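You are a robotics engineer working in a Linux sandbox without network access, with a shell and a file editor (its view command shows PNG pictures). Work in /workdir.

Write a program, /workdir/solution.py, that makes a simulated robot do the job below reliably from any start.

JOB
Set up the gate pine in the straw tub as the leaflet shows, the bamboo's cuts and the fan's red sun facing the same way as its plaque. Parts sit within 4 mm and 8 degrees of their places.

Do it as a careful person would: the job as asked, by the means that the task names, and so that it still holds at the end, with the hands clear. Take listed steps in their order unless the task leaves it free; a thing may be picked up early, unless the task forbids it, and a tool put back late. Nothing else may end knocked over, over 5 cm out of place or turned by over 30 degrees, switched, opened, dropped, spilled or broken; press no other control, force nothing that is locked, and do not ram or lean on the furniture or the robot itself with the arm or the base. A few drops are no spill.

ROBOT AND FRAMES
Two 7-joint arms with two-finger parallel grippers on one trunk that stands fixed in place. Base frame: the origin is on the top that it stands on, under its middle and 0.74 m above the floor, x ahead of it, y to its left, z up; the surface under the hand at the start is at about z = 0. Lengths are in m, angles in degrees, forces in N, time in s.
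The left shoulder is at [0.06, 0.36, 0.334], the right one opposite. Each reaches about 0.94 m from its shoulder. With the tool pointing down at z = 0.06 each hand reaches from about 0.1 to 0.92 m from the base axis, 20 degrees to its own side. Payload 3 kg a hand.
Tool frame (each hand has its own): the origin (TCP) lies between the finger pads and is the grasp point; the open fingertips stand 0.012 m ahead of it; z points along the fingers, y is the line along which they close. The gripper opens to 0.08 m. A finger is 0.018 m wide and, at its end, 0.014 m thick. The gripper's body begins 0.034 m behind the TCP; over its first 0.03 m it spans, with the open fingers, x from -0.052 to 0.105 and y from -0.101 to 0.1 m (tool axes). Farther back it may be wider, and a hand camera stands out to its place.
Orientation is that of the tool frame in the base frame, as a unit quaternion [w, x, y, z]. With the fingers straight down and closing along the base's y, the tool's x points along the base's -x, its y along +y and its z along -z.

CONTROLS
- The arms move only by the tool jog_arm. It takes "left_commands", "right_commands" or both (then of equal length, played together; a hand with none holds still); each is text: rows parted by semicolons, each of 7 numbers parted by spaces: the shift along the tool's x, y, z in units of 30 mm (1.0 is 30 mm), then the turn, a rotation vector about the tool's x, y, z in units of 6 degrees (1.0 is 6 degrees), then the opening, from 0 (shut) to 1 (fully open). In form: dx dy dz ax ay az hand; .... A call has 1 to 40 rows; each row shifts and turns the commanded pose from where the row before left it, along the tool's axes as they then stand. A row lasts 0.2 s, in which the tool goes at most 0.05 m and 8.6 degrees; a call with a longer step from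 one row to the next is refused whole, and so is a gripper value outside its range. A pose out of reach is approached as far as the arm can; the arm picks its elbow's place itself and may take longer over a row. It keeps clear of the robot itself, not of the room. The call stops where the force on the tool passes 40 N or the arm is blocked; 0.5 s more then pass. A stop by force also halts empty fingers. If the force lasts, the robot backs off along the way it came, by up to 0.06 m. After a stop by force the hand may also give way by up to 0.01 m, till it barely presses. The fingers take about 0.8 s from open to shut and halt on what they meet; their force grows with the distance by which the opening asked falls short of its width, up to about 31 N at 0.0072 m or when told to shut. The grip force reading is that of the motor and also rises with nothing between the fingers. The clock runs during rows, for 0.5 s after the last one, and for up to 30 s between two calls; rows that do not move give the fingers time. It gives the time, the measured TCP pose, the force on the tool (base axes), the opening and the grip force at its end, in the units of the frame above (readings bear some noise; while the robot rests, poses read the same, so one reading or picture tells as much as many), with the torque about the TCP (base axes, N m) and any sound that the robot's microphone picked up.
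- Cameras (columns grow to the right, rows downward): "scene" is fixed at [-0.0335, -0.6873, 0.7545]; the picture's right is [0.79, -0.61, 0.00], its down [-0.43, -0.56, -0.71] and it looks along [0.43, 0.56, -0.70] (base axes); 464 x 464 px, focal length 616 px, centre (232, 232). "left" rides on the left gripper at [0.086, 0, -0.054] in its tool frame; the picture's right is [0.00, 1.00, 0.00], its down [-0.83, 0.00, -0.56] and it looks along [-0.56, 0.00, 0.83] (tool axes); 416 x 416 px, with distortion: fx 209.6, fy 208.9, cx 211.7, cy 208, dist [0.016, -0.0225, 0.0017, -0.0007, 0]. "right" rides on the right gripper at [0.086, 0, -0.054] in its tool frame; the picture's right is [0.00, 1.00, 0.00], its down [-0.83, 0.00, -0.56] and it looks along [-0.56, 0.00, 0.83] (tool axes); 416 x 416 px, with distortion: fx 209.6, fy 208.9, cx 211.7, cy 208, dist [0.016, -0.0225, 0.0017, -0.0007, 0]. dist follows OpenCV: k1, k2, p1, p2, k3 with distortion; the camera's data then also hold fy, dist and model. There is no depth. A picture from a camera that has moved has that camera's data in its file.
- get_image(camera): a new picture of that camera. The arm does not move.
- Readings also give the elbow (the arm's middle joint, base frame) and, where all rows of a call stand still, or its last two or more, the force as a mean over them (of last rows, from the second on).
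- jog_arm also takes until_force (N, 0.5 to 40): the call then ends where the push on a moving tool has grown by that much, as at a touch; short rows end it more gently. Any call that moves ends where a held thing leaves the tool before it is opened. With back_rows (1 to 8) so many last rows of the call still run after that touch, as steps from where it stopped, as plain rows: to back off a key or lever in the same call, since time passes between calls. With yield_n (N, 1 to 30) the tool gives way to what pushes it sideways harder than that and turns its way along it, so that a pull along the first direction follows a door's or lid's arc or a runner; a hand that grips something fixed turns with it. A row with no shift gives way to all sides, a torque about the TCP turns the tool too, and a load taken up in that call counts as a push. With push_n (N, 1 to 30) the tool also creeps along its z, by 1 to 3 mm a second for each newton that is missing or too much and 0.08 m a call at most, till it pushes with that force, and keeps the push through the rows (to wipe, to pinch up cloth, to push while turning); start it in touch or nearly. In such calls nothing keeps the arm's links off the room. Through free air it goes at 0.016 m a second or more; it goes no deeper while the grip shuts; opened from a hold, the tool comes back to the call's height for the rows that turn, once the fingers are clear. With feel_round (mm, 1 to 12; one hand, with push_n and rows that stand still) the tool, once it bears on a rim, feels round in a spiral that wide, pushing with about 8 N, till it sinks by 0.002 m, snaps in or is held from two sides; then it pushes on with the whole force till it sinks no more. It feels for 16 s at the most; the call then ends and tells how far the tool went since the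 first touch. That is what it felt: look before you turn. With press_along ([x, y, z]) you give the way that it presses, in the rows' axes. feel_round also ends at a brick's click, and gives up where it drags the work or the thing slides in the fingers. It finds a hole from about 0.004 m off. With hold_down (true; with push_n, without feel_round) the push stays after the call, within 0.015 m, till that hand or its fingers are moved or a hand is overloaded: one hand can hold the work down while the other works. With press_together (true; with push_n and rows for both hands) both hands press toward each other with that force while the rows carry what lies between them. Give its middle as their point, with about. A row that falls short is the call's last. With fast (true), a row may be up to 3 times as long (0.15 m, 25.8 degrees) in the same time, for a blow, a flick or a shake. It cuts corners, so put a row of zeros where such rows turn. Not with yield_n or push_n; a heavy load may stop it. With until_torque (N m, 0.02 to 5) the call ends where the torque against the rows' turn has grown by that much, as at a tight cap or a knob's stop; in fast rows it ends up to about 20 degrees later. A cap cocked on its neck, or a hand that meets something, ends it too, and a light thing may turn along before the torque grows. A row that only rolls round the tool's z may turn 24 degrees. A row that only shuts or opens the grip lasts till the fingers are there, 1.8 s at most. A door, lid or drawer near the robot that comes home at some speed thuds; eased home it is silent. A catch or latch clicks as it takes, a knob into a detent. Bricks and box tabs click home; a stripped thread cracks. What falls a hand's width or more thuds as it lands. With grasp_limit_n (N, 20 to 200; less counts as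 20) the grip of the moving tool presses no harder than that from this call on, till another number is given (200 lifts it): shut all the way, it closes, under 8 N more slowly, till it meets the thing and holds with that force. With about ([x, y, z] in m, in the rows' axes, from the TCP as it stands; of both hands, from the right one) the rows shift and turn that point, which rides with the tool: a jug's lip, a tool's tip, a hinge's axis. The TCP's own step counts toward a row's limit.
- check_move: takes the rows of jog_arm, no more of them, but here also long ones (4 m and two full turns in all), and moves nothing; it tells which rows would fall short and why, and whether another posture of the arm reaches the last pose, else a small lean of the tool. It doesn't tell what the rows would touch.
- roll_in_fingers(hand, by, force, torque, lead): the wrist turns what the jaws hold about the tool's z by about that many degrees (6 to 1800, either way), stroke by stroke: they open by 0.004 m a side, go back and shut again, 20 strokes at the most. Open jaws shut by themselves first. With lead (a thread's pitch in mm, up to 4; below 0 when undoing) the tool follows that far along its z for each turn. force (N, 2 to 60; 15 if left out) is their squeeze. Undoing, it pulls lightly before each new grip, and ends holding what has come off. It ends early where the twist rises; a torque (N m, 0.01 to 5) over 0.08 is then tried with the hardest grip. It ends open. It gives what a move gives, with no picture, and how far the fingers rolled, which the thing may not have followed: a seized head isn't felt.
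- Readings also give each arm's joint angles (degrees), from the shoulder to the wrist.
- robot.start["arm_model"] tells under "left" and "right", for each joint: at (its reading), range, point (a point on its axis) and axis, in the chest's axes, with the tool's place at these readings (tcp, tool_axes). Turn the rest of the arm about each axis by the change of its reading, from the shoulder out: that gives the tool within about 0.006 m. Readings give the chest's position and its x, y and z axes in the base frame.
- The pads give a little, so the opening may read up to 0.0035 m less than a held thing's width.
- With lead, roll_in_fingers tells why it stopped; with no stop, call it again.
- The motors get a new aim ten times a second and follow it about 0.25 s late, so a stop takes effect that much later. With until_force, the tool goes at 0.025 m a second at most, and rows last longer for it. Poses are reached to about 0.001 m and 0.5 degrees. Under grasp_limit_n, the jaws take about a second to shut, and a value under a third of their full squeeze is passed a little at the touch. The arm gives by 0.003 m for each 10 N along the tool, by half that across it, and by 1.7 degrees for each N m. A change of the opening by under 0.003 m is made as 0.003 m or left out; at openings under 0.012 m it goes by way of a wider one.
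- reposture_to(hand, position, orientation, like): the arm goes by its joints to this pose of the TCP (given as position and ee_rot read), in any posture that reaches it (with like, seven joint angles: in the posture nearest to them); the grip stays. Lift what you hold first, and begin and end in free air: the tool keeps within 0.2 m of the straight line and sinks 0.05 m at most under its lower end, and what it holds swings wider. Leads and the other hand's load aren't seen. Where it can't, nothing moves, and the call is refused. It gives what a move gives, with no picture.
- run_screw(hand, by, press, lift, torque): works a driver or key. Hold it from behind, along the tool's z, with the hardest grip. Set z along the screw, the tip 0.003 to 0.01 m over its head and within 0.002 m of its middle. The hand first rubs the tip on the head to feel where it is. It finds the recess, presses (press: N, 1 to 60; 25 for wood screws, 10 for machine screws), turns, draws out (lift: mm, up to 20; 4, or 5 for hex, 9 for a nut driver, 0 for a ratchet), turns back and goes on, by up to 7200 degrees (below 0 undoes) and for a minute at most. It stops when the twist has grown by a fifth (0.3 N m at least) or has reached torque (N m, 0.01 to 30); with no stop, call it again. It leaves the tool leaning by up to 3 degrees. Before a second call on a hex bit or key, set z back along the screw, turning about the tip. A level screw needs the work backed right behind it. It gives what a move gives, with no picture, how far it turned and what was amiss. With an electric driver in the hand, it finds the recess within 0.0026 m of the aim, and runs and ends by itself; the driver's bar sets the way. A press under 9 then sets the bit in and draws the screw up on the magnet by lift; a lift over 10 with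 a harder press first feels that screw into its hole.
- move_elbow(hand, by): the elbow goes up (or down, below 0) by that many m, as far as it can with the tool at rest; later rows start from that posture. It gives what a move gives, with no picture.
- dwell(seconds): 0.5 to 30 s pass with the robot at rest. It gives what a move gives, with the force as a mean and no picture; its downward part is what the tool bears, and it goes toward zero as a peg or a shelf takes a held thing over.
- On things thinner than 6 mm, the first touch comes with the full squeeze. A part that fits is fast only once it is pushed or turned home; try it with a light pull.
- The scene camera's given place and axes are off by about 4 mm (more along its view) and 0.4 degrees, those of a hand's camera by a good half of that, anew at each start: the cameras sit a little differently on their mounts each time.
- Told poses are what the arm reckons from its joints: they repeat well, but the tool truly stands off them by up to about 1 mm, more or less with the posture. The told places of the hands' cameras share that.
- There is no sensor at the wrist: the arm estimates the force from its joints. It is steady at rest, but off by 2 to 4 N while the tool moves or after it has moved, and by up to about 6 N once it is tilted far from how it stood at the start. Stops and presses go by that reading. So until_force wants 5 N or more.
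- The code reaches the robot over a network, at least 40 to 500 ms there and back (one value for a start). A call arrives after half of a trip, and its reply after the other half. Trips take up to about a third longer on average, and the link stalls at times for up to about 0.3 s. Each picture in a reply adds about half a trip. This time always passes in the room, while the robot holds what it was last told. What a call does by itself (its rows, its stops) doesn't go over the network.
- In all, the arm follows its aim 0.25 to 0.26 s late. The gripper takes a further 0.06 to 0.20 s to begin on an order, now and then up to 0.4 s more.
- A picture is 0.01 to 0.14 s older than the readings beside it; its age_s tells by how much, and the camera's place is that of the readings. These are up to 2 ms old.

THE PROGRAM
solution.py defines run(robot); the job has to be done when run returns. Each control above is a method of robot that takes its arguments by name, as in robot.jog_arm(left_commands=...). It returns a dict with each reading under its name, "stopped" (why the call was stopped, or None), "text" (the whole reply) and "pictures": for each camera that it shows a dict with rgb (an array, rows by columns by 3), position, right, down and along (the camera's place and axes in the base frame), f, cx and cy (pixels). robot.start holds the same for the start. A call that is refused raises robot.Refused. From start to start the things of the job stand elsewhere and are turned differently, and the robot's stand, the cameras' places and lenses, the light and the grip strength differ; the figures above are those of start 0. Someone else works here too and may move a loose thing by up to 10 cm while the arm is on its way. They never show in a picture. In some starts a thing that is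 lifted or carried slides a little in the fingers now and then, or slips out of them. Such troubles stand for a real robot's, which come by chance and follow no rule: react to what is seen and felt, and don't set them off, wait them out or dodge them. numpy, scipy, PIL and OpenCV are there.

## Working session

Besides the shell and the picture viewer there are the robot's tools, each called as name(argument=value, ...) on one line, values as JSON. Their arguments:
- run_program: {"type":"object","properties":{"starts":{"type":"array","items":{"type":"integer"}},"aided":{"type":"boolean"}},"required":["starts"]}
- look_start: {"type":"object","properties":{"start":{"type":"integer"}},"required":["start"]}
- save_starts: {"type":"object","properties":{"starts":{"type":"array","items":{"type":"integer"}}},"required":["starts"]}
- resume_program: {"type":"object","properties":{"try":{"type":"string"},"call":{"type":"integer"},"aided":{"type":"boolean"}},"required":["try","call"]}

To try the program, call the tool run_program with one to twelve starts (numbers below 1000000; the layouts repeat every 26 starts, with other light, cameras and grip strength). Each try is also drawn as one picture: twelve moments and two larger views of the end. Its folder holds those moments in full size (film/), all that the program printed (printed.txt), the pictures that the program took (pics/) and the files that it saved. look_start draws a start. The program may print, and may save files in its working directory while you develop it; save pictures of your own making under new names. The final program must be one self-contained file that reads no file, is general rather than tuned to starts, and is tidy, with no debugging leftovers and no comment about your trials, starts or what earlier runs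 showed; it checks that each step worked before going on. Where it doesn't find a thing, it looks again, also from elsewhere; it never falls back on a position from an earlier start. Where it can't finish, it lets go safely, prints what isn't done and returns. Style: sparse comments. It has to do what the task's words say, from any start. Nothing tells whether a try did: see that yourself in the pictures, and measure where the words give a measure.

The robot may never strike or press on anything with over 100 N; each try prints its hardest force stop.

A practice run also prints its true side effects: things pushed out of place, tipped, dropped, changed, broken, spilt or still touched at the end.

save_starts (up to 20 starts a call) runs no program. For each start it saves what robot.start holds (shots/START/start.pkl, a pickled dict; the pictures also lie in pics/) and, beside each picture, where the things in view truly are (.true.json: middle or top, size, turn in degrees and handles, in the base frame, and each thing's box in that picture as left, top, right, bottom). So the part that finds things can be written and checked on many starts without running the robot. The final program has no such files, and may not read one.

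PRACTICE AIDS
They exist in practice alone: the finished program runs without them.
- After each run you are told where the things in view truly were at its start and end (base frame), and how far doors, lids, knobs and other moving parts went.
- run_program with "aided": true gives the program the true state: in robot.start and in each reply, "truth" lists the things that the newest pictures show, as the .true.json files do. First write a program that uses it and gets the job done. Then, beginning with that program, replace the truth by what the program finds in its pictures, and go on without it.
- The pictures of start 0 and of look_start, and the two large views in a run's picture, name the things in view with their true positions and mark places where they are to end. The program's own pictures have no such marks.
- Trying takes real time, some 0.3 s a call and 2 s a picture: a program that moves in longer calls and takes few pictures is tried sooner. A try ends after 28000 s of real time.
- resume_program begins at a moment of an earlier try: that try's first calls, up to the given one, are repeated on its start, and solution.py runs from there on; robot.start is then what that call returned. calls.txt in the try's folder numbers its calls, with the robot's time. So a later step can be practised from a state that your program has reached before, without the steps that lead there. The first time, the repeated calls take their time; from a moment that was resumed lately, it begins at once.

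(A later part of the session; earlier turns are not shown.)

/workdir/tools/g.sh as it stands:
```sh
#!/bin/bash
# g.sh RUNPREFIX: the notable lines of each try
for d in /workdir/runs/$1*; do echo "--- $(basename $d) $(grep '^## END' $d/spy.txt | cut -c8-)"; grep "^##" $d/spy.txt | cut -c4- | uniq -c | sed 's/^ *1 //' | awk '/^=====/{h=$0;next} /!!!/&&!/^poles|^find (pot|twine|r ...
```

run_program(starts=[261,280,276,264,278,277,265,284,285,287,306,302], aided=true)

```text
start 261: the program ran to its end; ended at 1540 s after 690 calls; force stops 0; side effects: none; picture: runs/033_start261/film.png
truly, at the start (base frame, m): straw tub middle [0.256, 0.101, 0.038], turned -158.0 degrees; tall bamboo pole middle [0.452, 0.352, 0.125], turned -56.0 degrees; medium bamboo pole middle [0.451, 0.297, 0.108], turned -131.0 degrees; short bamboo pole middle [0.453, 0.407, 0.09], turned -71.0 degrees; straw rope ring middle [0.264, 0.388, 0.007], turned 16.0 degrees; pine sprig middle [0.355, -0.328, 0.019], turned -82.0 degrees; pine sprig middle [0.476, 0.02, 0.019], turned 144.0 degrees; berry sprig middle [0.461, -0.178, 0.018], turned -51.0 degrees; ornamental cabbage middle [0.123, -0.139, 0.014], turned 52.0 degrees; gold fan middle [0.36, -0.22, 0.069], turned -115.0 degrees; leaflet middle [0.675, 0.029, 0.133], turned -89.0 degrees; pole stand middle [0.452, 0.352, 0.02], turned -91.0 degrees; clay flower pot middle [0.66, 0.63, 0.07], turned -90.0 degrees; sprig stand middle [0.32, -0.15, 0.021], turned -90.0 degrees
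truly, at the end (base frame, m): straw tub middle [0.256, 0.101, 0.038], turned -158.0 degrees; tall bamboo pole middle [0.265, 0.078, 0.147], turned -162.0 degrees; medium bamboo pole middle [0.268, 0.116, 0.13], turned -157.0 degrees; short bamboo pole middle [0.237, 0.102, 0.112], turned -157.0 degrees; straw rope ring middle [0.256, 0.098, 0.082], turned -106.0 degrees; pine sprig middle [0.206, 0.051, 0.108], turned -161.0 degrees; pine sprig middle [0.327, 0.101, 0.108], turned -97.0 degrees; berry sprig middle [0.294, 0.156, 0.091], turned -26.0 degrees; ornamental cabbage middle [0.23, 0.163, 0.078], turned -30.0 degrees; gold fan middle [0.189, 0.114, 0.093], turned -158.0 degrees
The gate pine is set up.

start 280: the program ran to its end; ended at 2078 s after 783 calls; force stops 0; side effects: none; picture: runs/033_start280/film.png
truly, at the start (base frame, m): straw tub middle [0.18, 0.037, 0.038], turned -116.0 degrees; tall bamboo pole middle [0.354, 0.316, 0.125], turned -25.0 degrees; medium bamboo pole middle [0.382, 0.268, 0.108], turned -100.0 degrees; short bamboo pole middle [0.327, 0.364, 0.09], turned -40.0 degrees; straw rope ring middle [0.194, 0.268, 0.007], turned 99.0 degrees; pine sprig middle [0.418, -0.064, 0.019], turned -117.0 degrees; pine sprig middle [0.383, 0.03, 0.019], turned -89.0 degrees; berry sprig middle [0.389, -0.173, 0.018], turned 97.0 degrees; ornamental cabbage middle [0.435, -0.26, 0.014], turned -98.0 degrees; gold fan middle [0.259, -0.267, 0.069], turned -114.0 degrees; clay flower pot middle [0.61, 0.58, 0.07], turned -90.0 degrees; pole stand middle [0.354, 0.316, 0.02], turned -60.0 degrees; leaflet middle [0.578, 0.072, 0.133], turned -89.0 degrees; twine ball middle [0.61, -0.46, 0.035], turned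 -90.0 degrees
truly, at the end (base frame, m): straw tub middle [0.18, 0.037, 0.038], turned -116.0 degrees; tall bamboo pole middle [0.202, 0.027, 0.147], turned -116.0 degrees; medium bamboo pole middle [0.179, 0.056, 0.13], turned -115.0 degrees; short bamboo pole middle [0.165, 0.026, 0.112], turned -115.0 degrees; straw rope ring middle [0.182, 0.036, 0.082], turned -12.0 degrees; pine sprig middle [0.174, -0.034, 0.108], turned -18.0 degrees; pine sprig middle [0.233, 0.085, 0.108], turned -49.0 degrees; berry sprig middle [0.171, 0.106, 0.091], turned 20.0 degrees; ornamental cabbage middle [0.119, 0.066, 0.078], turned 30.0 degrees; gold fan middle [0.121, 0.002, 0.093], turned -116.0 degrees
no view of the fan
The gate pine is set up.

start 276: the program ran to its end; ended at 2367 s after 1002 calls; force stops 0; side effects: none; picture: runs/033_start276/film.png
truly, at the start (base frame, m): straw tub middle [0.347, -0.11, 0.038], turned -90.0 degrees; tall bamboo pole middle [0.433, 0.12, 0.125], turned -33.0 degrees; medium bamboo pole middle [0.454, 0.069, 0.108], turned -108.0 degrees; short bamboo pole middle [0.412, 0.171, 0.09], turned -48.0 degrees; straw rope ring middle [0.168, 0.153, 0.007], turned -102.0 degrees; pine sprig middle [0.176, -0.015, 0.019], turned 111.0 degrees; pine sprig middle [0.476, -0.087, 0.019], turned 1.0 degrees; berry sprig middle [0.208, -0.406, 0.018], turned -29.0 degrees; ornamental cabbage middle [0.196, -0.261, 0.014], turned -119.0 degrees; gold fan middle [0.463, -0.38, 0.069], turned -90.0 degrees; leaflet middle [0.662, -0.021, 0.133], turned -84.0 degrees; sprig stand middle [0.397, -0.333, 0.021], turned -65.0 degrees; clay flower pot middle [0.66, 0.43, 0.07], turned -90.0 degrees; pole stand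 middle [0.433, 0.12, 0.02], turned -68.0 degrees
truly, at the end (base frame, m): straw tub middle [0.347, -0.11, 0.038], turned -90.0 degrees; tall bamboo pole middle [0.371, -0.109, 0.147], turned -88.0 degrees; medium bamboo pole middle [0.34, -0.092, 0.13], turned -89.0 degrees; short bamboo pole middle [0.339, -0.126, 0.112], turned -91.0 degrees; straw rope ring middle [0.351, -0.11, 0.082], turned -29.0 degrees; pine sprig middle [0.374, -0.042, 0.108], turned 15.0 degrees; pine sprig middle [0.374, -0.177, 0.108], turned 135.0 degrees; berry sprig middle [0.31, -0.053, 0.091], turned -68.0 degrees; ornamental cabbage middle [0.279, -0.109, 0.078], turned 75.0 degrees; gold fan middle [0.31, -0.167, 0.093], turned -90.0 degrees
the right arm has no way down with the short pole
the medium pole slipped out of the right hand
the medium pole slipped out of the right hand
The gate pine is set up.

start 264: the program ran to its end; ended at 1564 s after 681 calls; force stops 0; side effects: none; picture: runs/033_start264/film.png
truly, at the start (base frame, m): straw tub middle [0.356, 0.016, 0.038], turned -102.0 degrees; tall bamboo pole middle [0.394, 0.246, 0.125], turned -67.0 degrees; medium bamboo pole middle [0.383, 0.192, 0.108], turned -142.0 degrees; short bamboo pole middle [0.405, 0.3, 0.09], turned -82.0 degrees; straw rope ring middle [0.13, 0.106, 0.007], turned -10.0 degrees; pine sprig middle [0.153, -0.051, 0.019], turned 17.0 degrees; pine sprig middle [0.461, -0.142, 0.019], turned 122.0 degrees; berry sprig middle [0.195, -0.393, 0.04], turned -53.0 degrees; ornamental cabbage middle [0.486, -0.268, 0.014], turned -117.0 degrees; gold fan middle [0.307, -0.338, 0.069], turned -113.0 degrees; pole stand middle [0.394, 0.246, 0.02],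 turned -102.0 degrees; twine ball middle [0.66, -0.51, 0.035], turned -90.0 degrees; leaflet middle [0.666, -0.004, 0.133], turned -86.0 degrees; clay flower pot middle [0.66, 0.53, 0.07], turned -90.0 degrees; sprig stand middle [0.265, -0.27, 0.021], turned -88.0 degrees
truly, at the end (base frame, m): straw tub middle [0.356, 0.016, 0.038], turned -102.0 degrees; tall bamboo pole middle [0.38, 0.01, 0.147], turned -103.0 degrees; medium bamboo pole middle [0.353, 0.034, 0.13], turned -102.0 degrees; short bamboo pole middle [0.345, 0.0, 0.112], turned -102.0 degrees; straw rope ring middle [0.358, 0.015, 0.082], turned -41.0 degrees; pine sprig middle [0.397, 0.075, 0.108], turned -29.0 degrees; pine sprig middle [0.37, -0.053, 0.108], turned 178.0 degrees; berry sprig middle [0.333, 0.078, 0.091], turned 88.0 degrees; ornamental cabbage middle [0.291, 0.03, 0.078], turned 64.0 degrees; gold fan middle [0.308, -0.032, 0.093], turned -102.0 degrees
The gate pine is set up.

start 278: the program ran to its end; ended at 2607 s after 1022 calls; force stops 0; side effects: none; picture: runs/033_start278/film.png
truly, at the start (base frame, m): straw tub middle [0.181, -0.036, 0.038], turned 84.0 degrees; tall bamboo pole middle [0.371, 0.223, 0.125], turned -54.0 degrees; medium bamboo pole middle [0.372, 0.168, 0.108], turned -129.0 degrees; short bamboo pole middle [0.369, 0.278, 0.09], turned -69.0 degrees; straw rope ring middle [0.132, 0.162, 0.007], turned -95.0 degrees; pine sprig middle [0.537, -0.215, 0.019], turned 175.0 degrees; pine sprig middle [0.423, -0.452, 0.019], turned 85.0 degrees; berry sprig middle [0.386, -0.038, 0.018], turned 31.0 degrees; ornamental cabbage middle [0.461, -0.352, 0.014], turned -78.0 degrees; gold fan middle [0.347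, -0.33, 0.069], turned -117.0 degrees; leaflet middle [0.588, 0.113, 0.133], turned -88.0 degrees; twine ball middle [0.66, -0.51, 0.035], turned -90.0 degrees; pole stand middle [0.371, 0.223, 0.02], turned -89.0 degrees; sprig stand middle [0.309, -0.259, 0.021], turned -92.0 degrees
truly, at the end (base frame, m): straw tub middle [0.177, -0.009, 0.038], turned 83.0 degrees; tall bamboo pole middle [0.153, -0.007, 0.147], turned 87.0 degrees; medium bamboo pole middle [0.184, -0.027, 0.13], turned 81.0 degrees; short bamboo pole middle [0.188, 0.006, 0.112], turned 83.0 degrees; straw rope ring middle [0.175, -0.009, 0.082], turned 2.0 degrees; pine sprig middle [0.145, -0.071, 0.108], turned -144.0 degrees; pine sprig middle [0.159, 0.059, 0.108], turned -14.0 degrees; berry sprig middle [0.207, -0.069, 0.091], turned 161.0 degrees; ornamental cabbage middle [0.244, -0.017, 0.078], turned -126.0 degrees; gold fan middle [0.221, 0.043, 0.093], turned 83.0 degrees
the tall pole slipped out of the right hand
the left arm did not get through: stopped in row 7 (left hand): the held thing left the tool; the co
the tall pole slipped out of the left hand
the left arm refused a move: it found no way there; nothing moved
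the left arm did not get through: out of reach
the left arm refused a move: it found no way there; nothing moved
the right arm did not get through: out of reach
the left arm did not get through: out of reach
The gate pine is set up.

start 277: the program ran to its end; ended at 1902 s after 858 calls; force stops 0; side effects: none; picture: runs/033_start277/film.png
truly, at the start (base frame, m): straw tub middle [0.381, -0.023, 0.038], turned 5.0 degrees; tall bamboo pole middle [0.316, 0.198, 0.125], turned -44.0 degrees; medium bamboo pole middle [0.327, 0.144, 0.108], turned -119.0 degrees; straw rope ring middle [0.162, 0.162, 0.007], turned 116.0 degrees; pine sprig middle [0.147, -0.018, 0.019], turned 114.0 degrees; pine sprig middle [0.15, -0.098, 0.019], turned -30.0 degrees; berry sprig middle [0.246, -0.113, 0.018], turned -61.0 degrees; ornamental cabbage middle [0.421, -0.26, 0.015], turned 72.0 degrees; gold fan middle [0.321, -0.325, 0.069], turned -113.0 degrees; leaflet middle [0.604, -0.011, 0.133], turned -91.0 degrees; twine ball middle [0.61, -0.51, 0.035], turned -90.0 degrees; clay flower pot middle [0.61, 0.53, 0.07], turned -90.0 degrees; pole stand middle [0.316, 0.198, 0.02], turned -79.0 degrees
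truly, at the end (base frame, m): straw tub middle [0.381, -0.023, 0.038], turned 5.0 degrees; tall bamboo pole middle [0.379, 0.003, 0.147], turned 7.0 degrees; medium bamboo pole middle [0.365, -0.032, 0.13], turned 6.0 degrees; short bamboo pole middle [0.398, -0.03, 0.112], turned 6.0 degrees; straw rope ring middle [0.38, -0.02, 0.082], turned 73.0 degrees; pine sprig middle [0.312, -0.002, 0.108], turned 61.0 degrees; pine sprig middle [0.445, 0.01, 0.108], turned -12.0 degrees; berry sprig middle [0.328, -0.066, 0.091], turned -80.0 degrees; ornamental cabbage middle [0.387, -0.089, 0.078], turned 33.0 degrees; gold fan middle [0.442, -0.054, 0.093], turned 5.0 degrees
the medium pole slipped out of the right hand
the left arm has no way down with the pine
the right arm has no way down with the berry
The gate pine is set up.

start 265: the program ran to its end; ended at 1545 s after 710 calls; force stops 0; side effects: none; picture: runs/033_start265/film.png
truly, at the start (base frame, m): straw tub middle [0.339, 0.069, 0.038], turned -178.0 degrees; tall bamboo pole middle [0.39, 0.288, 0.125], turned -54.0 degrees; medium bamboo pole middle [0.391, 0.233, 0.108], turned -129.0 degrees; short bamboo pole middle [0.39, 0.343, 0.09], turned -69.0 degrees; straw rope ring middle [0.102, 0.172, 0.007], turned -175.0 degrees; pine sprig middle [0.073, -0.15, 0.019], turned -1.0 degrees; pine sprig middle [0.392, -0.276, 0.019], turned 19.0 degrees; berry sprig middle [0.391, -0.118, 0.018], turned 41.0 degrees; ornamental cabbage middle [0.158, -0.09, 0.014], turned -23.0 degrees; gold fan middle [0.31, -0.27, 0.069], turned -115.0 degrees; leaflet middle [0.573, -0.002, 0.133], turned -89.0 degrees; sprig stand middle [0.27, -0.2, 0.021], turned -90.0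 degrees; twine ball middle [0.61, -0.46, 0.035], turned -90.0 degrees; pole stand middle [0.39, 0.288, 0.02], turned -89.0 degrees; clay flower pot middle [0.61, 0.58, 0.07], turned -90.0 degrees
truly, at the end (base frame, m): straw tub middle [0.339, 0.069, 0.038], turned -178.0 degrees; tall bamboo pole middle [0.341, 0.045, 0.147], turned -178.0 degrees; medium bamboo pole middle [0.356, 0.079, 0.13], turned -177.0 degrees; short bamboo pole middle [0.323, 0.078, 0.112], turned -178.0 degrees; straw rope ring middle [0.339, 0.066, 0.082], turned 165.0 degrees; pine sprig middle [0.274, 0.041, 0.108], turned 170.0 degrees; pine sprig middle [0.406, 0.045, 0.108], turned -125.0 degrees; berry sprig middle [0.395, 0.109, 0.091], turned -40.0 degrees; ornamental cabbage middle [0.337, 0.136, 0.078], turned -22.0 degrees; gold fan middle [0.28, 0.104, 0.093], turned -178.0 degrees
The gate pine is set up.

start 284: the program ran to its end; ended at 1701 s after 759 calls; force stops 0; side effects: none; picture: runs/033_start284/film.png
truly, at the start (base frame, m): straw tub middle [0.301, -0.038, 0.038], turned 77.0 degrees; tall bamboo pole middle [0.28, 0.182, 0.125], turned -50.0 degrees; medium bamboo pole middle [0.285, 0.127, 0.108], turned -125.0 degrees; short bamboo pole middle [0.276, 0.236, 0.09], turned -65.0 degrees; straw rope ring middle [0.111, 0.172, 0.007], turned -64.0 degrees; pine sprig middle [0.121, 0.048, 0.019], turned 16.0 degrees; pine sprig middle [0.12, -0.128, 0.019], turned 164.0 degrees; berry sprig middle [-0.015, -0.214, 0.018], turned -31.0 degrees; ornamental cabbage middle [0.241, -0.482, 0.014], turned 17.0 degrees; gold fan middle [0.298, -0.353, 0.069], turned -109.0 degrees; leaflet middle [0.562, 0.049, 0.133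], turned -92.0 degrees; twine ball middle [0.56, -0.56, 0.035], turned -90.0 degrees; pole stand middle [0.28, 0.182, 0.02], turned -85.0 degrees; sprig stand middle [0.251, -0.288, 0.021], turned -84.0 degrees
truly, at the end (base frame, m): straw tub middle [0.301, -0.038, 0.038], turned 77.0 degrees; tall bamboo pole middle [0.277, -0.033, 0.147], turned 78.0 degrees; medium bamboo pole middle [0.305, -0.056, 0.13], turned 78.0 degrees; short bamboo pole middle [0.312, -0.024, 0.112], turned 80.0 degrees; straw rope ring middle [0.297, -0.037, 0.082], turned -5.0 degrees; pine sprig middle [0.261, -0.096, 0.108], turned 27.0 degrees; pine sprig middle [0.29, 0.032, 0.108], turned -10.0 degrees; berry sprig middle [0.325, -0.102, 0.091], turned 142.0 degrees; ornamental cabbage middle [0.367, -0.052, 0.078], turned -100.0 degrees; gold fan middle [0.35, 0.009, 0.093], turned 77.0 degrees
The gate pine is set up.

start 285: the program ran to its end; ended at 1873 s after 823 calls; force stops 0; side effects: none; picture: runs/033_start285/film.png
truly, at the start (base frame, m): straw tub middle [0.402, -0.096, 0.038], turned -6.0 degrees; tall bamboo pole middle [0.361, 0.126, 0.125], turned -63.0 degrees; medium bamboo pole middle [0.353, 0.072, 0.108], turned -138.0 degrees; short bamboo pole middle [0.368, 0.181, 0.09], turned -78.0 degrees; straw rope ring middle [0.142, 0.004, 0.007], turned 82.0 degrees; pine sprig middle [0.268, -0.485, 0.019], turned 61.0 degrees; pine sprig middle [0.456, -0.298, 0.019], turned 3.0 degrees; berry sprig middle [0.078, -0.207, 0.018], turned 109.0 degrees; ornamental cabbage middle [0.202, -0.208, 0.014], turned 171.0 degrees; gold fan middle [0.368, -0.443, 0.069], turned -116.0 degrees; sprig stand middle [0.329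, -0.372, 0.021], turned -91.0 degrees; leaflet middle [0.633, -0.124, 0.133], turned -86.0 degrees; pole stand middle [0.361, 0.126, 0.02], turned -98.0 degrees; twine ball middle [0.66, -0.61, 0.035], turned -90.0 degrees
truly, at the end (base frame, m): straw tub middle [0.402, -0.096, 0.038], turned -6.0 degrees; tall bamboo pole middle [0.406, -0.071, 0.147], turned -5.0 degrees; medium bamboo pole middle [0.385, -0.103, 0.13], turned -5.0 degrees; short bamboo pole middle [0.417, -0.107, 0.112], turned -6.0 degrees; straw rope ring middle [0.402, -0.093, 0.082], turned -158.0 degrees; pine sprig middle [0.471, -0.076, 0.108], turned 146.0 degrees; pine sprig middle [0.339, -0.062, 0.108], turned 31.0 degrees; berry sprig middle [0.342, -0.127, 0.091], turned -136.0 degrees; ornamental cabbage middle [0.395, -0.163, 0.078], turned 148.0 degrees; gold fan middle [0.455, -0.139, 0.093], turned -6.0 degrees
The gate pine is set up.

start 287: the program ran to its end; ended at 1515 s after 676 calls; force stops 0; side effects: none; picture: runs/033_start287/film.png
truly, at the start (base frame, m): straw tub middle [0.256, 0.101, 0.038], turned -158.0 degrees; tall bamboo pole middle [0.452, 0.353, 0.125], turned -56.0 degrees; medium bamboo pole middle [0.45, 0.298, 0.108], turned -131.0 degrees; short bamboo pole middle [0.453, 0.408, 0.09], turned -71.0 degrees; straw rope ring middle [0.264, 0.388, 0.007], turned 16.0 degrees; pine sprig middle [0.355, -0.328, 0.019], turned -82.0 degrees; pine sprig middle [0.476, 0.02, 0.019], turned 144.0 degrees; berry sprig middle [0.462, -0.178, 0.018], turned -51.0 degrees; gold fan middle [0.36, -0.22, 0.069], turned -115.0 degrees; leaflet middle [0.675, 0.029, 0.133], turned -89.0 degrees; pole stand middle [0.452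, 0.353, 0.02], turned -91.0 degrees; sprig stand middle [0.32, -0.15, 0.021], turned -90.0 degrees; twine ball middle [0.66, -0.41, 0.035], turned -90.0 degrees
truly, at the end (base frame, m): straw tub middle [0.256, 0.101, 0.038], turned -158.0 degrees; tall bamboo pole middle [0.266, 0.078, 0.147], turned -158.0 degrees; medium bamboo pole middle [0.269, 0.115, 0.13], turned -157.0 degrees; short bamboo pole middle [0.237, 0.102, 0.112], turned -156.0 degrees; straw rope ring middle [0.256, 0.098, 0.082], turned -124.0 degrees; pine sprig middle [0.205, 0.051, 0.108], turned -162.0 degrees; pine sprig middle [0.326, 0.099, 0.108], turned -86.0 degrees; berry sprig middle [0.295, 0.158, 0.091], turned -14.0 degrees; ornamental cabbage middle [0.231, 0.163, 0.078], turned -45.0 degrees; gold fan middle [0.189, 0.114, 0.093], turned -158.0 degrees
The gate pine is set up.

start 306: the program ran to its end; ended at 2203 s after 897 calls; force stops 0; side effects: none; picture: runs/033_start306/film.png
truly, at the start (base frame, m): straw tub middle [0.18, 0.037, 0.038], turned -116.0 degrees; tall bamboo pole middle [0.354, 0.316, 0.125], turned -25.0 degrees; medium bamboo pole middle [0.382, 0.268, 0.108], turned -100.0 degrees; short bamboo pole middle [0.327, 0.364, 0.09], turned -40.0 degrees; straw rope ring middle [0.194, 0.268, 0.007], turned 99.0 degrees; pine sprig middle [0.418, -0.064, 0.019], turned -117.0 degrees; pine sprig middle [0.383, 0.03, 0.019], turned -89.0 degrees; berry sprig middle [0.389, -0.173, 0.018], turned 97.0 degrees; ornamental cabbage middle [0.435, -0.26, 0.014], turned -98.0 degrees; gold fan middle [0.259, -0.267, 0.069], turned -114.0 degrees; leaflet middle [0.578, 0.072, 0.133], turned -89.0 degrees; clay flower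 pot middle [0.61, 0.58, 0.07], turned -90.0 degrees; pole stand middle [0.354, 0.316, 0.02], turned -60.0 degrees
truly, at the end (base frame, m): straw tub middle [0.18, 0.037, 0.038], turned -116.0 degrees; tall bamboo pole middle [0.203, 0.026, 0.147], turned -117.0 degrees; medium bamboo pole middle [0.18, 0.055, 0.13], turned -115.0 degrees; short bamboo pole middle [0.165, 0.026, 0.112], turned -115.0 degrees; straw rope ring middle [0.183, 0.036, 0.082], turned -25.0 degrees; pine sprig middle [0.174, -0.032, 0.108], turned -130.0 degrees; pine sprig middle [0.233, 0.084, 0.108], turned -54.0 degrees; berry sprig middle [0.171, 0.103, 0.091], turned 45.0 degrees; ornamental cabbage middle [0.12, 0.067, 0.078], turned 31.0 degrees; gold fan middle [0.121, 0.002, 0.093], turned -115.0 degrees
no view of the fan
no view of the fan
no view of the fan
The gate pine is set up.

start 302: the program ran to its end; ended at 2015 s after 898 calls; force stops 0; side effects: none; picture: runs/033_start302/film.png
truly, at the start (base frame, m): straw tub middle [0.347, -0.11, 0.038], turned -90.0 degrees; tall bamboo pole middle [0.433, 0.12, 0.125], turned -33.0 degrees; medium bamboo pole middle [0.454, 0.069, 0.108], turned -108.0 degrees; short bamboo pole middle [0.412, 0.171, 0.09], turned -48.0 degrees; straw rope ring middle [0.168, 0.153, 0.007], turned -102.0 degrees; pine sprig middle [0.176, -0.015, 0.019], turned 111.0 degrees; pine sprig middle [0.476, -0.087, 0.019], turned 1.0 degrees; berry sprig middle [0.208, -0.406, 0.018], turned -29.0 degrees; ornamental cabbage middle [0.196, -0.261, 0.014], turned -119.0 degrees; gold fan middle [0.463, -0.38, 0.069], turned -90.0 degrees; leaflet middle [0.662, -0.021, 0.133], turned -84.0 degrees;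 sprig stand middle [0.397, -0.333, 0.021], turned -65.0 degrees; pole stand middle [0.433, 0.12, 0.02], turned -68.0 degrees; clay flower pot middle [0.66, 0.43, 0.07], turned -90.0 degrees; twine ball middle [0.66, -0.61, 0.035], turned -90.0 degrees
truly, at the end (base frame, m): straw tub middle [0.335, -0.134, 0.038], turned -89.0 degrees; tall bamboo pole middle [0.36, -0.132, 0.147], turned -87.0 degrees; medium bamboo pole middle [0.327, -0.116, 0.13], turned -91.0 degrees; short bamboo pole middle [0.327, -0.151, 0.112], turned -90.0 degrees; straw rope ring middle [0.339, -0.133, 0.082], turned -126.0 degrees; pine sprig middle [0.36, -0.068, 0.108], turned -41.0 degrees; pine sprig middle [0.36, -0.198, 0.108], turned 106.0 degrees; berry sprig middle [0.297, -0.077, 0.091], turned -42.0 degrees; ornamental cabbage middle [0.268, -0.134, 0.078], turned -164.0 degrees; gold fan middle [0.298, -0.191, 0.093], turned -91.0 degrees
The gate pine is set up.
```

```bash
cd /workdir; tools/g.sh 033 110 | grep -v "MOVED\|SNUG" | head -90; cp -r src /tmp/src_033
```

```text
--- 033_start261 real 3344 cpu 543 pics 162
===== tall pole tall pole t=164
NEWS pine e[-2.9, -10.8, -0.2] t-0.5 y0.0 !!!
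slippage 0.0 e[0.4, 0.9, 1.9] t0.0 y4.5 !!!
NEWS pine e[1.2, -9.7, -0.3] t-0.5 y0.0 !!!
===== short pole short pole t=269
NEWS cabbage e[-2.2, -5.0, 1.3] t-0.3 y0.0 !!!
===== medium pole medium pole t=425
NEWS pine e[-0.7, -7.8, -0.5] t-1.5 y0.0 !!!
NEWS berry e[1.3, -12.1, -0.9] t1.2 y0.0 !!!
NEWS pine e[0.5, -5.8, -0.3] t-0.4 y0.0 !!!
===== ring ring t=517
NEWS pine e[0.3, -9.3, -0.6] t-0.5 y0.0 !!!
===== pine right pine t=808
fit pine [102, 103] ok q [0.45, 0.49] sd [0.64, 0.94, 0.83] 0.0 e[1.1, 1.8, 7.7] t1.6 y0.0 !!! tub e[1.3, 0.8,
===== cabbage cabbage t=1100
NEWS berry e[6.4, -15.0, -1.0] t1.2 y0.0 !!!
===== pine right pine t=1481
fit pine [154, 155] ok q [0.37, 0.44] sd [0.71, 0.97, 1.08] 0.0 e[1.0, 0.8, 9.2] t1.3 y0.0 !!! tub e[1.3, 0.6,
===== fan fan t=1520
PRINT The gate pine is set up.
--- 033_start264 real 4295 cpu 986 pics 159
===== pine right pine t=686
NEWS pine e[-6.0, -11.1, 0.5] t-1.5 y0.0 !!!
fit pine [85, 86] NO q [0.51, 0.34] sd [0.82, 1.0, 1.01] 0.0 e[-1.0, -0.7, 6.1] t-0.1 y0.0 !!! tub e[-1.7, -0.
fit pine [85, 86, 87] ok q [0.51, 0.34, 0.45] sd [0.59, 0.72, 0.53] 0.0 e[-0.9, -0.4, 6.2] t0.1 y0.0 !!! tub e
===== berry berry t=1183
SHOVE ('sprig stand', 'right', np.float64(3.3), array([ 0.317, -0.392,  0.044]), array([-0.006,  0.034,  0.   
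SHOVE None
gauge 10.3
===== pine right pine t=1469
fit pine [149, 150] ok q [0.43, 0.4] sd [0.78, 1.0, 0.78] 0.0 e[-0.8, -0.4, 5.7] t0.7 y0.0 !!! tub e[-1.5, -1.
===== fan fan t=1533
PRINT The gate pine is set up.
--- 033_start265 real 2694 cpu 411 pics 164
===== ring ring t=534
NOJOG
===== pine right pine t=912
fit pine [107, 108] ok q [0.47, 0.43] sd [0.77, 0.99, 0.77] 0.0 e[2.1, 0.9, 6.8] t0.5 y0.0 !!! tub 
===== fan fan t=1512
PRINT The gate pine is set up.
--- 033_start276 real 4826 cpu 1259 pics 225
find fan q0.44 e[1.1, 2.4, -2.1] t0.4 y-179.8 !!!
===== short pole short pole t=286
PRINT the right arm has no way down with the short pole
===== medium pole medium pole t=603
PRINT the medium pole slipped out of the right hand
PRINT the medium pole slipped out of the right hand
===== ring ring t=928
===== pine right pine t=1148
SHOVE ('pine', 'right', np.float64(1.4), array([ 0.473, -0.182,  0.03 ]), array([0.006, 0.034, 0.   ]))
===== pine left pine t=1420
NEWS berry e[-4.8, 5.3, 1.5] t4.6 y0.0 !!!
gauge 21.5
NOJOG
NEWS berry e[0.7, 2.5, 1.5] t4.6 y0.0 !!!
fit pine [155, 156] ok q [0.43, 0.41] sd [0.76, 0.85, 0.79] 0.0 e[0.2, 0.7, 5.4] t0.1 y0.0 !!! tub e[0.5, 0.7,
===== fan fan t=1570
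NEWS berry e[2.2, -2.1, 1.2] t5.0 y0.0 !!!
NEWS berry e[-1.7, -1.9, 1.2] t4.9 y0.0 !!!
===== berry berry t=1842
SHOVE ('berry', 'right', np.float64(2.2), array([ 0.18 , -0.483,  0.027]), array([0.018, 0.03 , 0.   ]))
NEWS berry e[-3.1, 1.7, 5.1] t9.3 y0.0 !!!
===== fan fan t=2338
PRINT The gate pine is set up.
--- 033_start277 real 3498 cpu 556 pics 192
===== medium pole medium pole t=424
PRINT the medium pole slipped out of the right hand
===== pine right pine t=849
NOJOG
NOJOG
PRINT the left arm has no way down with the pine
fit pine [110, 111] ok q [0.43, 0.5] sd [0.78, 1.02, 0.83] 0.0 e[0.8, -3.7, 5.3] t-0.4 y0.0 !!! tub e[-0.4, -2
===== pine left pine t=1043
fit pine [122, 123] ok q [0.43, 0.41] sd [0.76, 0.98, 0.8] 0.0 e[-2.0, -1.7, 4.6] t2.8 y0.0 !!! tub e[-1.3, -0
===== fan fan t=1158
===== berry berry t=1445
NOJOG
PRINT the right arm has no way down with the berry
===== pine left pine t=1821
fit pine [184, 185] ok q [0.46, 0.46] sd [0.73, 0.79, 0.82] 0.0 e[-1.2, -0.7, 5.1] t1.3 y0.0 !!! tub e[-1.7, -
===== cabbage cabbage t=1861
fit cabbage [188, 189] ok q [0.61, 0.69] sd [1.18, 1.48, 0.46] 0.0 e[-1.0, -1.6, -0.4] t4.4 y0.0 !!! tub e[-1.
===== fan fan t=1880
PRINT The gate pine is set up.
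--- 033_start278 real 4234 cpu 780 pics 226
===== tall pole tall pole t=194
PRINT the tall pole slipped out of the right hand
slippage 43.0 e[-0.9, 0.4, 44.8] t0.5 y9.1 !!!
fit tall pole [38, 39, 37] NO q [0.77, 0.72, 0.73] sd [0.52, 0.41, 1.41] 4.6 e[-0.1, -0.1, 27.4] t0.5 y-29.1 !
```

```bash
cd /workdir && grep "^##" runs/033_start306/spy.txt | awk '/===== fan/{f=1} f' | cut -c1-170 | head -70
```

```text
## ===== fan fan t=1180
## fit fan [113, 114] ok q [0.91, 0.68] sd [0.58, 0.56, 0.43] 0.4 e[1.2, 1.0, -1.1] t0.2 y0.1 tub 
## plan_pick fan fan left price 7.8 at [-0.0, 0.0, 112.0] lean 0 w5 cpu 10
## plan_place left price 7.1 at [-0.0, -0.0, 112.0] lean 0 w6 
## plan_handover ('right price 0.0 at [3.0, 0.0, 70.0] lean 120 w10', np.float64(13.3)) cpu 9
## insert
## PRINT no view of the fan
## plan_place left price 10.0 at [-0.0, -0.0, 112.0] lean 0 w6 
## plan_handover ('right price 0.0 at [3.0, 0.0, 70.0] lean 120 w10', np.float64(13.3)) cpu 8
## plan_place left price 6.7 at [-0.0, -0.0, 112.0] lean 0 w6 
## plan_handover ('right price 0.0 at [3.0, 0.0, 70.0] lean 120 w10', np.float64(10.7)) cpu 9
## SNUG left 6.7
## insert
## PRINT no view of the fan
## plan_place left price 12.4 at [-0.0, -0.0, 112.0] lean 0 w6 
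## plan_handover ('right price 0.0 at [3.0, 0.0, 70.0] lean 120 w10', np.float64(13.3)) cpu 8
## plan_place left price 9.9 at [-0.0, -0.0, 112.0] lean 0 w6 
## plan_handover ('right price 0.0 at [3.0, 0.0, 70.0] lean 120 w10', np.float64(10.7)) cpu 9
## SNUG left 9.9
## insert
## PRINT no view of the fan
## PRINT resurvey
## overview
## plan_place left price 16.1 at [-0.0, -0.0, 112.0] lean 0 w6 
## plan_handover ('right price 0.0 at [3.0, 0.0, 70.0] lean 120 w10', np.float64(13.3)) cpu 8
## plan_place left price 13.8 at [-0.0, -0.0, 112.0] lean 0 w6 
## plan_handover ('right price 0.0 at [3.0, 0.0, 70.0] lean 120 w10', np.float64(10.7)) cpu 9
## SNUG left 10.7
## hand_over
## fit fan [128, 129, 127] ok q [0.79, 0.77, 0.78] sd [0.46, 0.35, 0.36] 0.3 e[1.1, 0.2, 0.6] t-0.3 y-0.4 tub 
## gauge 3.6
## slippage 0.0 e[1.1, 0.2, 0.6] t-0.3 y-0.4
## plan_place None 
## plan_handover ('left price 0.0 at [0.0, -0.0, 112.0] lean 0 w5', np.float64(13.1)) cpu 7
## plan_place None 
## plan_handover ('left price 0.0 at [0.0, -0.0, 112.0] lean 0 w5', np.float64(10.5)) cpu 8
## SNUG right 10.5
## hand_over
## fit fan [134, 135, 133] ok q [0.89, 0.8, 0.74] sd [0.48, 0.37, 0.39] 0.2 e[0.4, -0.2, 0.3] t0.4 y0.8 tub 
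## gauge 2.2
## slippage 0.0 e[0.3, -0.1, 0.3] t0.4 y0.8
## plan_place left price 7.0 at [0.0, -1.0, 113.0] lean 1 w6 
## plan_handover ('right price 0.0 at [3.0, 0.0, 70.0] lean 120 w10', np.float64(19.3)) cpu 7
## insert
## fit fan [140, 141, 139] ok q [0.8, 0.72, 0.79] sd [0.43, 0.42, 0.28] 0.4 e[-0.0, 1.9, -0.5] t0.2 y-0.2 tub e[0.4, 1.4, -0.5] t0.0 y0.1
## gauge 3.5
## plan_place left price 6.6 at [4.0, 1.0, 113.0] lean 0 w6 again
## slippage 0.0 e[0.2, 2.3, -0.2] t0.2 y-0.8
## fit fan [145, 146] ok q [0.72, 0.56] sd [0.91, 0.74, 0.37] 0.6 e[-0.3, 0.9, -2.3] t1.2 y0.5 tub e[-0.6, 1.4, -0.5] t0.0 y-0.1
## misfit fan 0.20 [-0.6 -0.7 -1.7] 1.6
## ===== cabbage cabbage t=1619
## fit cabbage [147, 148] ok q [0.84, 0.74] sd [0.52, 0.52, 0.44] 0.0 e[1.2, 0.7, 1.0] t0.3 y0.0 tub 
## plan_pick cabbage cabbage left price 8.8 at [0.0, 1.0, 82.0] lean 30 w44 cpu 13
## plan_place left price 6.3 at [-0.0, -0.0, 82.0] lean 30 w43 
## plan_handover ('right price 0.0 at [-2.0, -3.0, 43.0] lean 90 w10', np.float64(13.1)) cpu 6
## insert
## fit cabbage [152, 153, 151] ok q [0.7, 0.8, 0.66] sd [0.39, 0.47, 0.28] 0.0 e[0.8, 1.7, 1.1] t0.4 y0.0 tub e[0.3, 1.1, -0.5] t0.0 y0.2
## gauge 3.0
## plan_place left price 6.5 at [0.0, -2.0, 80.0] lean 30 w43 again
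## slippage 0.0 e[0.6, 1.6, 1.3] t0.1 y0.0
## fit cabbage [157, 158] NO q [0.63, 0.7] sd [3.34, 2.41, 0.55] 0.0 e[1.4, 0.1, 0.6] t0.5 y0.0 tub e[0.9, 0.4, -0.5] t0.0 y0.2
## fit cabbage [157, 158, 159] NO q [0.6, 0.7, 0.59] sd [2.54, 1.51, 0.5] 0.0 e[1.2, 0.2, 0.3] t0.6 y0.0 tub e[1.0, 0.6, -0.5] t0.0 y0.2
## fit cabbage [157, 158, 159, 160] NO q [0.61, 0.7, 0.6, 0.59] sd [2.52, 1.5, 0.42] 0.0 e[1.0, 0.4, 0.5] t0.3 y0.0 tub e[0.7, 0.8, -0.5] t0.0 y0.2
## fit cabbage [157, 158, 159, 160, 161] NO q [0.6, 0.7, 0.59, 0.58, 0.7] sd [2.51, 1.48, 0.39] 0.0 e[0.9, 0.2, 0.4] t0.6 y0.0 tub e[0.7, 0.6, -0.5] t0.0 y0.2
## misfit cabbage 0.08 [-0.7 -0.2  0.4] -0.0
## ===== berry berry t=1801
## fit berry [162, 163] ok q [0.9, 0.89] sd [0.48, 0.54, 0.43] 0.0 e[1.5, 0.7, 0.2] t-0.1 y0.0 tub 
## plan_pick berry berry right price 6.4 at [2.0, 2.0, 54.0] lean 75 w10 cpu 9
## plan_place right price 5.7 at [-2.0, 0.0, 54.0] lean 75 w10 
## insert
```

```bash
cd /workdir && grep -B3 "^## PRINT" runs/033_start278/spy.txt | cut -c1-260; grep "^##" runs/033_start278/spy.txt | sed -n '18,60p' | cut -c1-150
```

```text
83 jog_arm {'right_commands': '14 rows', 'until_force': 12} t=243.2 p=[0.3726, 0.2246, 0.2122] q=[44, 21, 16, 117, -73, 19, -93] w=0.0421 F=[-0.3, 0.3, 1.8]  
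84 jog_arm {'right_commands': '2 rows'} t=244.7 p=[0.3729, 0.2243, 0.2126] q=[44, 21, 16, 117, -73, 19, -93] w=0.027 F=[-1.0, 0.4, 2.0]  
85 jog_arm {'right_commands': '8 rows'} t=247.2 p=[0.3731, 0.2246, 0.2718] q=[40, 15, 21, 118, -59, 22, -106] w=0.0 F=[2.0, 1.4, -1.0]  stopped in row 8 (right hand): the held thing left the tool; the commanded pose is now the measured one
## PRINT the tall pole slipped out of the right hand
--
## fit tall pole [38, 39, 40, 41, 42, 37] NO q [0.76, 0.68, 0.75, 0.74, 0.73, 0.74] sd [0.35, 0.35, 1.32] 4.4 e[0.5, 0.2, 25.2] t0.4 y162.1 !!! tub e[1.4, -0.4, -0.5] t0.0 y0.1
## gauge 34.3
180 jog_arm {'left_commands': '13 rows'} t=524.0 p=[0.1553, -0.035, 0.2648] q=[27, -24, 35, 152, 61, 63, -123] w=0.0097 F=[0.4, -1.3, -3.7]  stopped in row 7 (left hand): the held thing left the tool; the commanded pose is now the measured one
## PRINT the left arm did not get through: stopped in row 7 (left hand): the held thing left the tool; the commanded pose is now the measured one
--
## insert
183 jog_arm {'left_commands': '2 rows'} t=529.4 p=[0.1554, -0.0351, 0.285] q=[28, -26, 34, 151, 60, 66, -121] w=0.0097 F=[1.5, -1.8, -2.6]  
184 reposture_to {'hand': 'left', 'like': [0, -55, 0, 125, 0, 100, 0]} t=531.2 p=[0.1961, -0.0205, 0.3212] q=[25, -32, 31, 151, 57, 67, -111] w=0.0 F=[0.3, -1.5, -1.7]  stopped (left hand): the held thing left the tool; the commanded pose is now the measured o
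## PRINT the tall pole slipped out of the left hand
--
- reposture_to {'hand': 'left', 'like': [16, 74, 78, 125, -82, 70, 80]} REFUSED it found no way there; nothing moved
- reposture_to {'hand': 'left', 'like': [17, 69, 76, 125, -80, 67, 80]} REFUSED it found no way there; nothing moved
- reposture_to {'hand': 'left', 'like': [17, 67, 75, 125, -79, 65, 79]} REFUSED it found no way there; nothing moved
## PRINT the left arm refused a move: it found no way there; nothing moved
--
262 reposture_to {'hand': 'left', 'like': [-18, 61, 79, 128, -93, 74, 34]} t=756.1 p=[0.3996, -0.0655, 0.1199] q=[-17, 58, 77, 128, -91, 70, 34] w=0.0421 F=[-1.6, -1.2, -0.2]  
263 reposture_to {'hand': 'left', 'like': [15, 76, 79, 125, -84, 70, 80]} t=758.4 p=[0.0467, -0.1712, 0.0873] q=[16, 72, 77, 125, -81, 67, 80] w=0.0421 F=[1.0, -0.6, -1.7]  
264 jog_arm {'left_commands': '-0.2593 -0.1420 0.1506 -0.0125 0.0240 0.0540 0.5250'} t=759.4 p=[0.0471, -0.1711, 0.0872] q=[16, 72, 77, 125, -81, 67, 80] w=0.0421 F=[0.7, -0.5, -1.7]  row 1 (row 1: the arm would meet the other arm; short by 0.01 m and 0.0 degr
## PRINT the left arm did not get through: out of reach
--
- reposture_to {'hand': 'left', 'like': [23, 66, 68, 122, -79, 58, 80]} REFUSED it found no way there; nothing moved
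286 reposture_to {'hand': 'left', 'like': [23, 63, 67, 123, -77, 57, 80]} t=820.9 p=[0.054, -0.1798, 0.0532] q=[24, 60, 65, 123, -75, 55, 80] w=0.0421 F=[0.5, -2.0, -1.0]  
- reposture_to {'hand': 'left', 'like': [23, 66, 68, 122, -79, 58, 80]} REFUSED it found no way there; nothing moved
## PRINT the left arm refused a move: it found no way there; nothing moved
--
307 jog_arm {'right_commands': '0.1455 -0.2440 0.1782 -0.0491 0.0284 0.0014 0.0000'} t=898.3 p=[0.0332, -0.1757, 0.0865] q=[9, 30, 75, 160, 153, -22, -113] w=0.0 F=[-0.7, 1.0, 1.3]  
308 get_image {'camera': 'right'} shot 63
309 jog_arm {'right_commands': '15 rows', 'until_force': 10} t=902.0 p=[0.0198, -0.1799, 0.0472] q=[27, 30, 61, 160, 147, -14, -104] w=0.0 F=[-2.0, 1.6, 1.3]  row 11 (row 11: the arm would meet the robot's body; short by 0.005 m and 0.0 degrees)
## PRINT the right arm did not get through: out of reach
--
363 jog_arm {'left_commands': '14 rows', 'until_force': 12} t=1068.8 p=[0.1086, -0.1815, 0.018] q=[66, 37, 9, 124, -90, 1, -94] w=0.0421 F=[-0.1, -1.1, -0.6]  
364 jog_arm {'left_commands': '2 rows'} t=1070.4 p=[0.1087, -0.1816, 0.0181] q=[66, 37, 9, 124, -88, 1, -95] w=0.0266 F=[0.1, -1.2, -0.6]  
365 jog_arm {'left_commands': '10 rows'} t=1073.2 p=[0.1088, -0.1794, 0.0843] q=[55, 26, 22, 133, -66, 7, -117] w=0.0266 F=[3.9, 3.5, -7.1]  
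## PRINT the left arm did not get through: out of reach
--
## fit fan [224, 225] ok q [0.86, 0.86] sd [0.56, 0.8, 0.45] 0.6 e[-0.2, 0.2, 1.1] t0.2 y0.7 tub 
## misfit fan 0.24 [-0.3  2.   1.6] 0.7
1011 reposture_to {'hand': 'left', 'like': [0, -55, 0, 125, 0, 100, 0]} t=2606.7 p=[0.3038, 0.3605, 0.6027] q=[0, -55, 0, 125, 0, 100, 0] w=0.0799 F=[-0.8, -1.3, -1.2]  
## PRINT The gate pine is set up.
## calibrated e[0.8, 0.6, -0.5] t0.0 y0.1 [[1.2, 0.4, -2.2], [1.4, -2.1, -0.1]]
## poles ['e[0.9, 1.0, 0.8] t0.2 y1.4', 'e[2.0, 0.9, 1.6] t0.7 y2.2', 'e[1.7, 1.3, 0.8] t1.5 y1.6']
## ===== tall pole tall pole t=194
## fit tall pole [16, 17] ok q [0.58, 0.65] sd [0.54, 0.81, 0.4] 0.6 e[1.5, 1.4, 0.6] t0.4 y0.7 tub 
## plan_pick tall pole tall pole right price 2.1 at [0.0, 0.0, 204.0] lean 38 w28 cpu 2
## PRINT the tall pole slipped out of the right hand
## overview
## find tall pole q0.52 e[1.6, -1.0, 1.6] t1.2 y1.1
## fit tall pole [27, 28] ok q [0.56, 0.63] sd [0.56, 0.81, 0.4] 0.6 e[1.2, 1.3, 0.7] t0.5 y0.6 tub 
## plan_pick tall pole tall pole left price 1.9 at [0.0, 0.0, 184.0] lean 38 w28 cpu 2
## plan_place left price 0.5 at [0.0, 1.0, 185.0] lean 38 w29 
## insert
## fit tall pole [32, 33, 31] ok q [0.59, 0.74, 0.61] sd [0.45, 0.47, 0.33] 1.2 e[-0.1, -0.3, 1.8] t0.1 y0.7 tub e[1.2, -0.6, -0.5] t0.0 y0.1
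## gauge 2.4
## plan_place left price 0.4 at [-1.0, 2.0, 183.0] lean 38 w29 again
## slippage 43.0 e[-0.9, 0.4, 44.8] t0.5 y9.1 !!!
## fit tall pole [38, 39, 37] NO q [0.77, 0.72, 0.73] sd [0.52, 0.41, 1.41] 4.6 e[-0.1, -0.1, 27.4] t0.5 y-29.1 !!! tub e[0.8, -0.4, -0.5] t0.0 y0.1
## fit tall pole [38, 39, 40, 37] NO q [0.76, 0.66, 0.73, 0.76] sd [0.38, 0.44, 1.38] 4.6 e[0.2, -0.0, 24.7] t0.4 y33.8 !!! tub e[1.0, -0.4, -0.5] t0.
## fit tall pole [38, 39, 40, 41, 37] NO q [0.78, 0.73, 0.54, 0.78, 0.73] sd [0.38, 0.35, 1.33] 4.5 e[0.4, 0.0, 27.6] t0.3 y-30.3 !!! tub e[1.3, -0.4,
## fit tall pole [38, 39, 40, 41, 42, 37] NO q [0.76, 0.68, 0.75, 0.74, 0.73, 0.74] sd [0.35, 0.35, 1.32] 4.4 e[0.5, 0.2, 25.2] t0.4 y162.1 !!! tub e[
## gauge 34.3
## PRINT the left arm did not get through: stopped in row 7 (left hand): the held thing left the tool; the commanded pose is now the measured one
## plan_place left price 0.8 at [2.0, -1.0, 160.0] lean 38 w29 
## insert
## PRINT the tall pole slipped out of the left hand
## overview
## find tall pole q0.63 e[3.1, -0.6, 3.8] t-2.1 y2.2
## fit tall pole [52, 53] ok q [0.67, 0.48] sd [0.61, 0.5, 0.52] 0.8 e[-1.1, 0.2, 0.0] t0.0 y-0.3 tub 
## plan_pick tall pole tall pole None cpu 8
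## plan_pick tall pole tall pole None cpu 7
## SHOVE ('tub', 'left', np.float64(0.6), array([ 0.2  , -0.148,  0.049]), array([-0.006,  0.034,  0.   ]))
## MOVED straw tub [0.181, -0.036, 0.038] 84.0 -> [0.177, -0.009, 0.038] 83.0 0
## fit tall pole [55, 56] ok q [0.65, 0.53] sd [0.63, 0.49, 0.56] 0.9 e[-0.4, -0.3, 0.2] t0.1 y-0.3 tub 
## plan_pick tall pole tall pole left price 10.1 at [-3.0, -3.0, 75.0] lean 90 w28 cpu 8
## PRINT the left arm refused a move: it found no way there; nothing moved
## fit tall pole [57, 58] ok q [0.68, 0.5] sd [0.61, 0.51, 0.53] 0.8 e[-1.0, 0.0, 0.1] t-0.1 y-0.3 tub 
## plan_pick tall pole tall pole left price 13.8 at [-3.0, -3.0, 75.0] lean 90 w28 cpu 8
## PRINT the left arm did not get through: out of reach
## fit tall pole [59, 60] ok q [0.64, 0.53] sd [0.61, 0.5, 0.54] 0.9 e[-1.1, 0.2, 0.2] t-0.1 y-0.1 tub 
## plan_pick tall pole tall pole left price 19.9 at [-3.0, -3.0, 75.0] lean 90 w28 cpu 8
## plan_pick tall pole tall pole left price 13.8 at [-3.0, -3.0, 75.0] lean 90 w28 cpu 8
## SNUG tall pole 13.8
## PRINT the left arm refused a move: it found no way there; nothing moved
```

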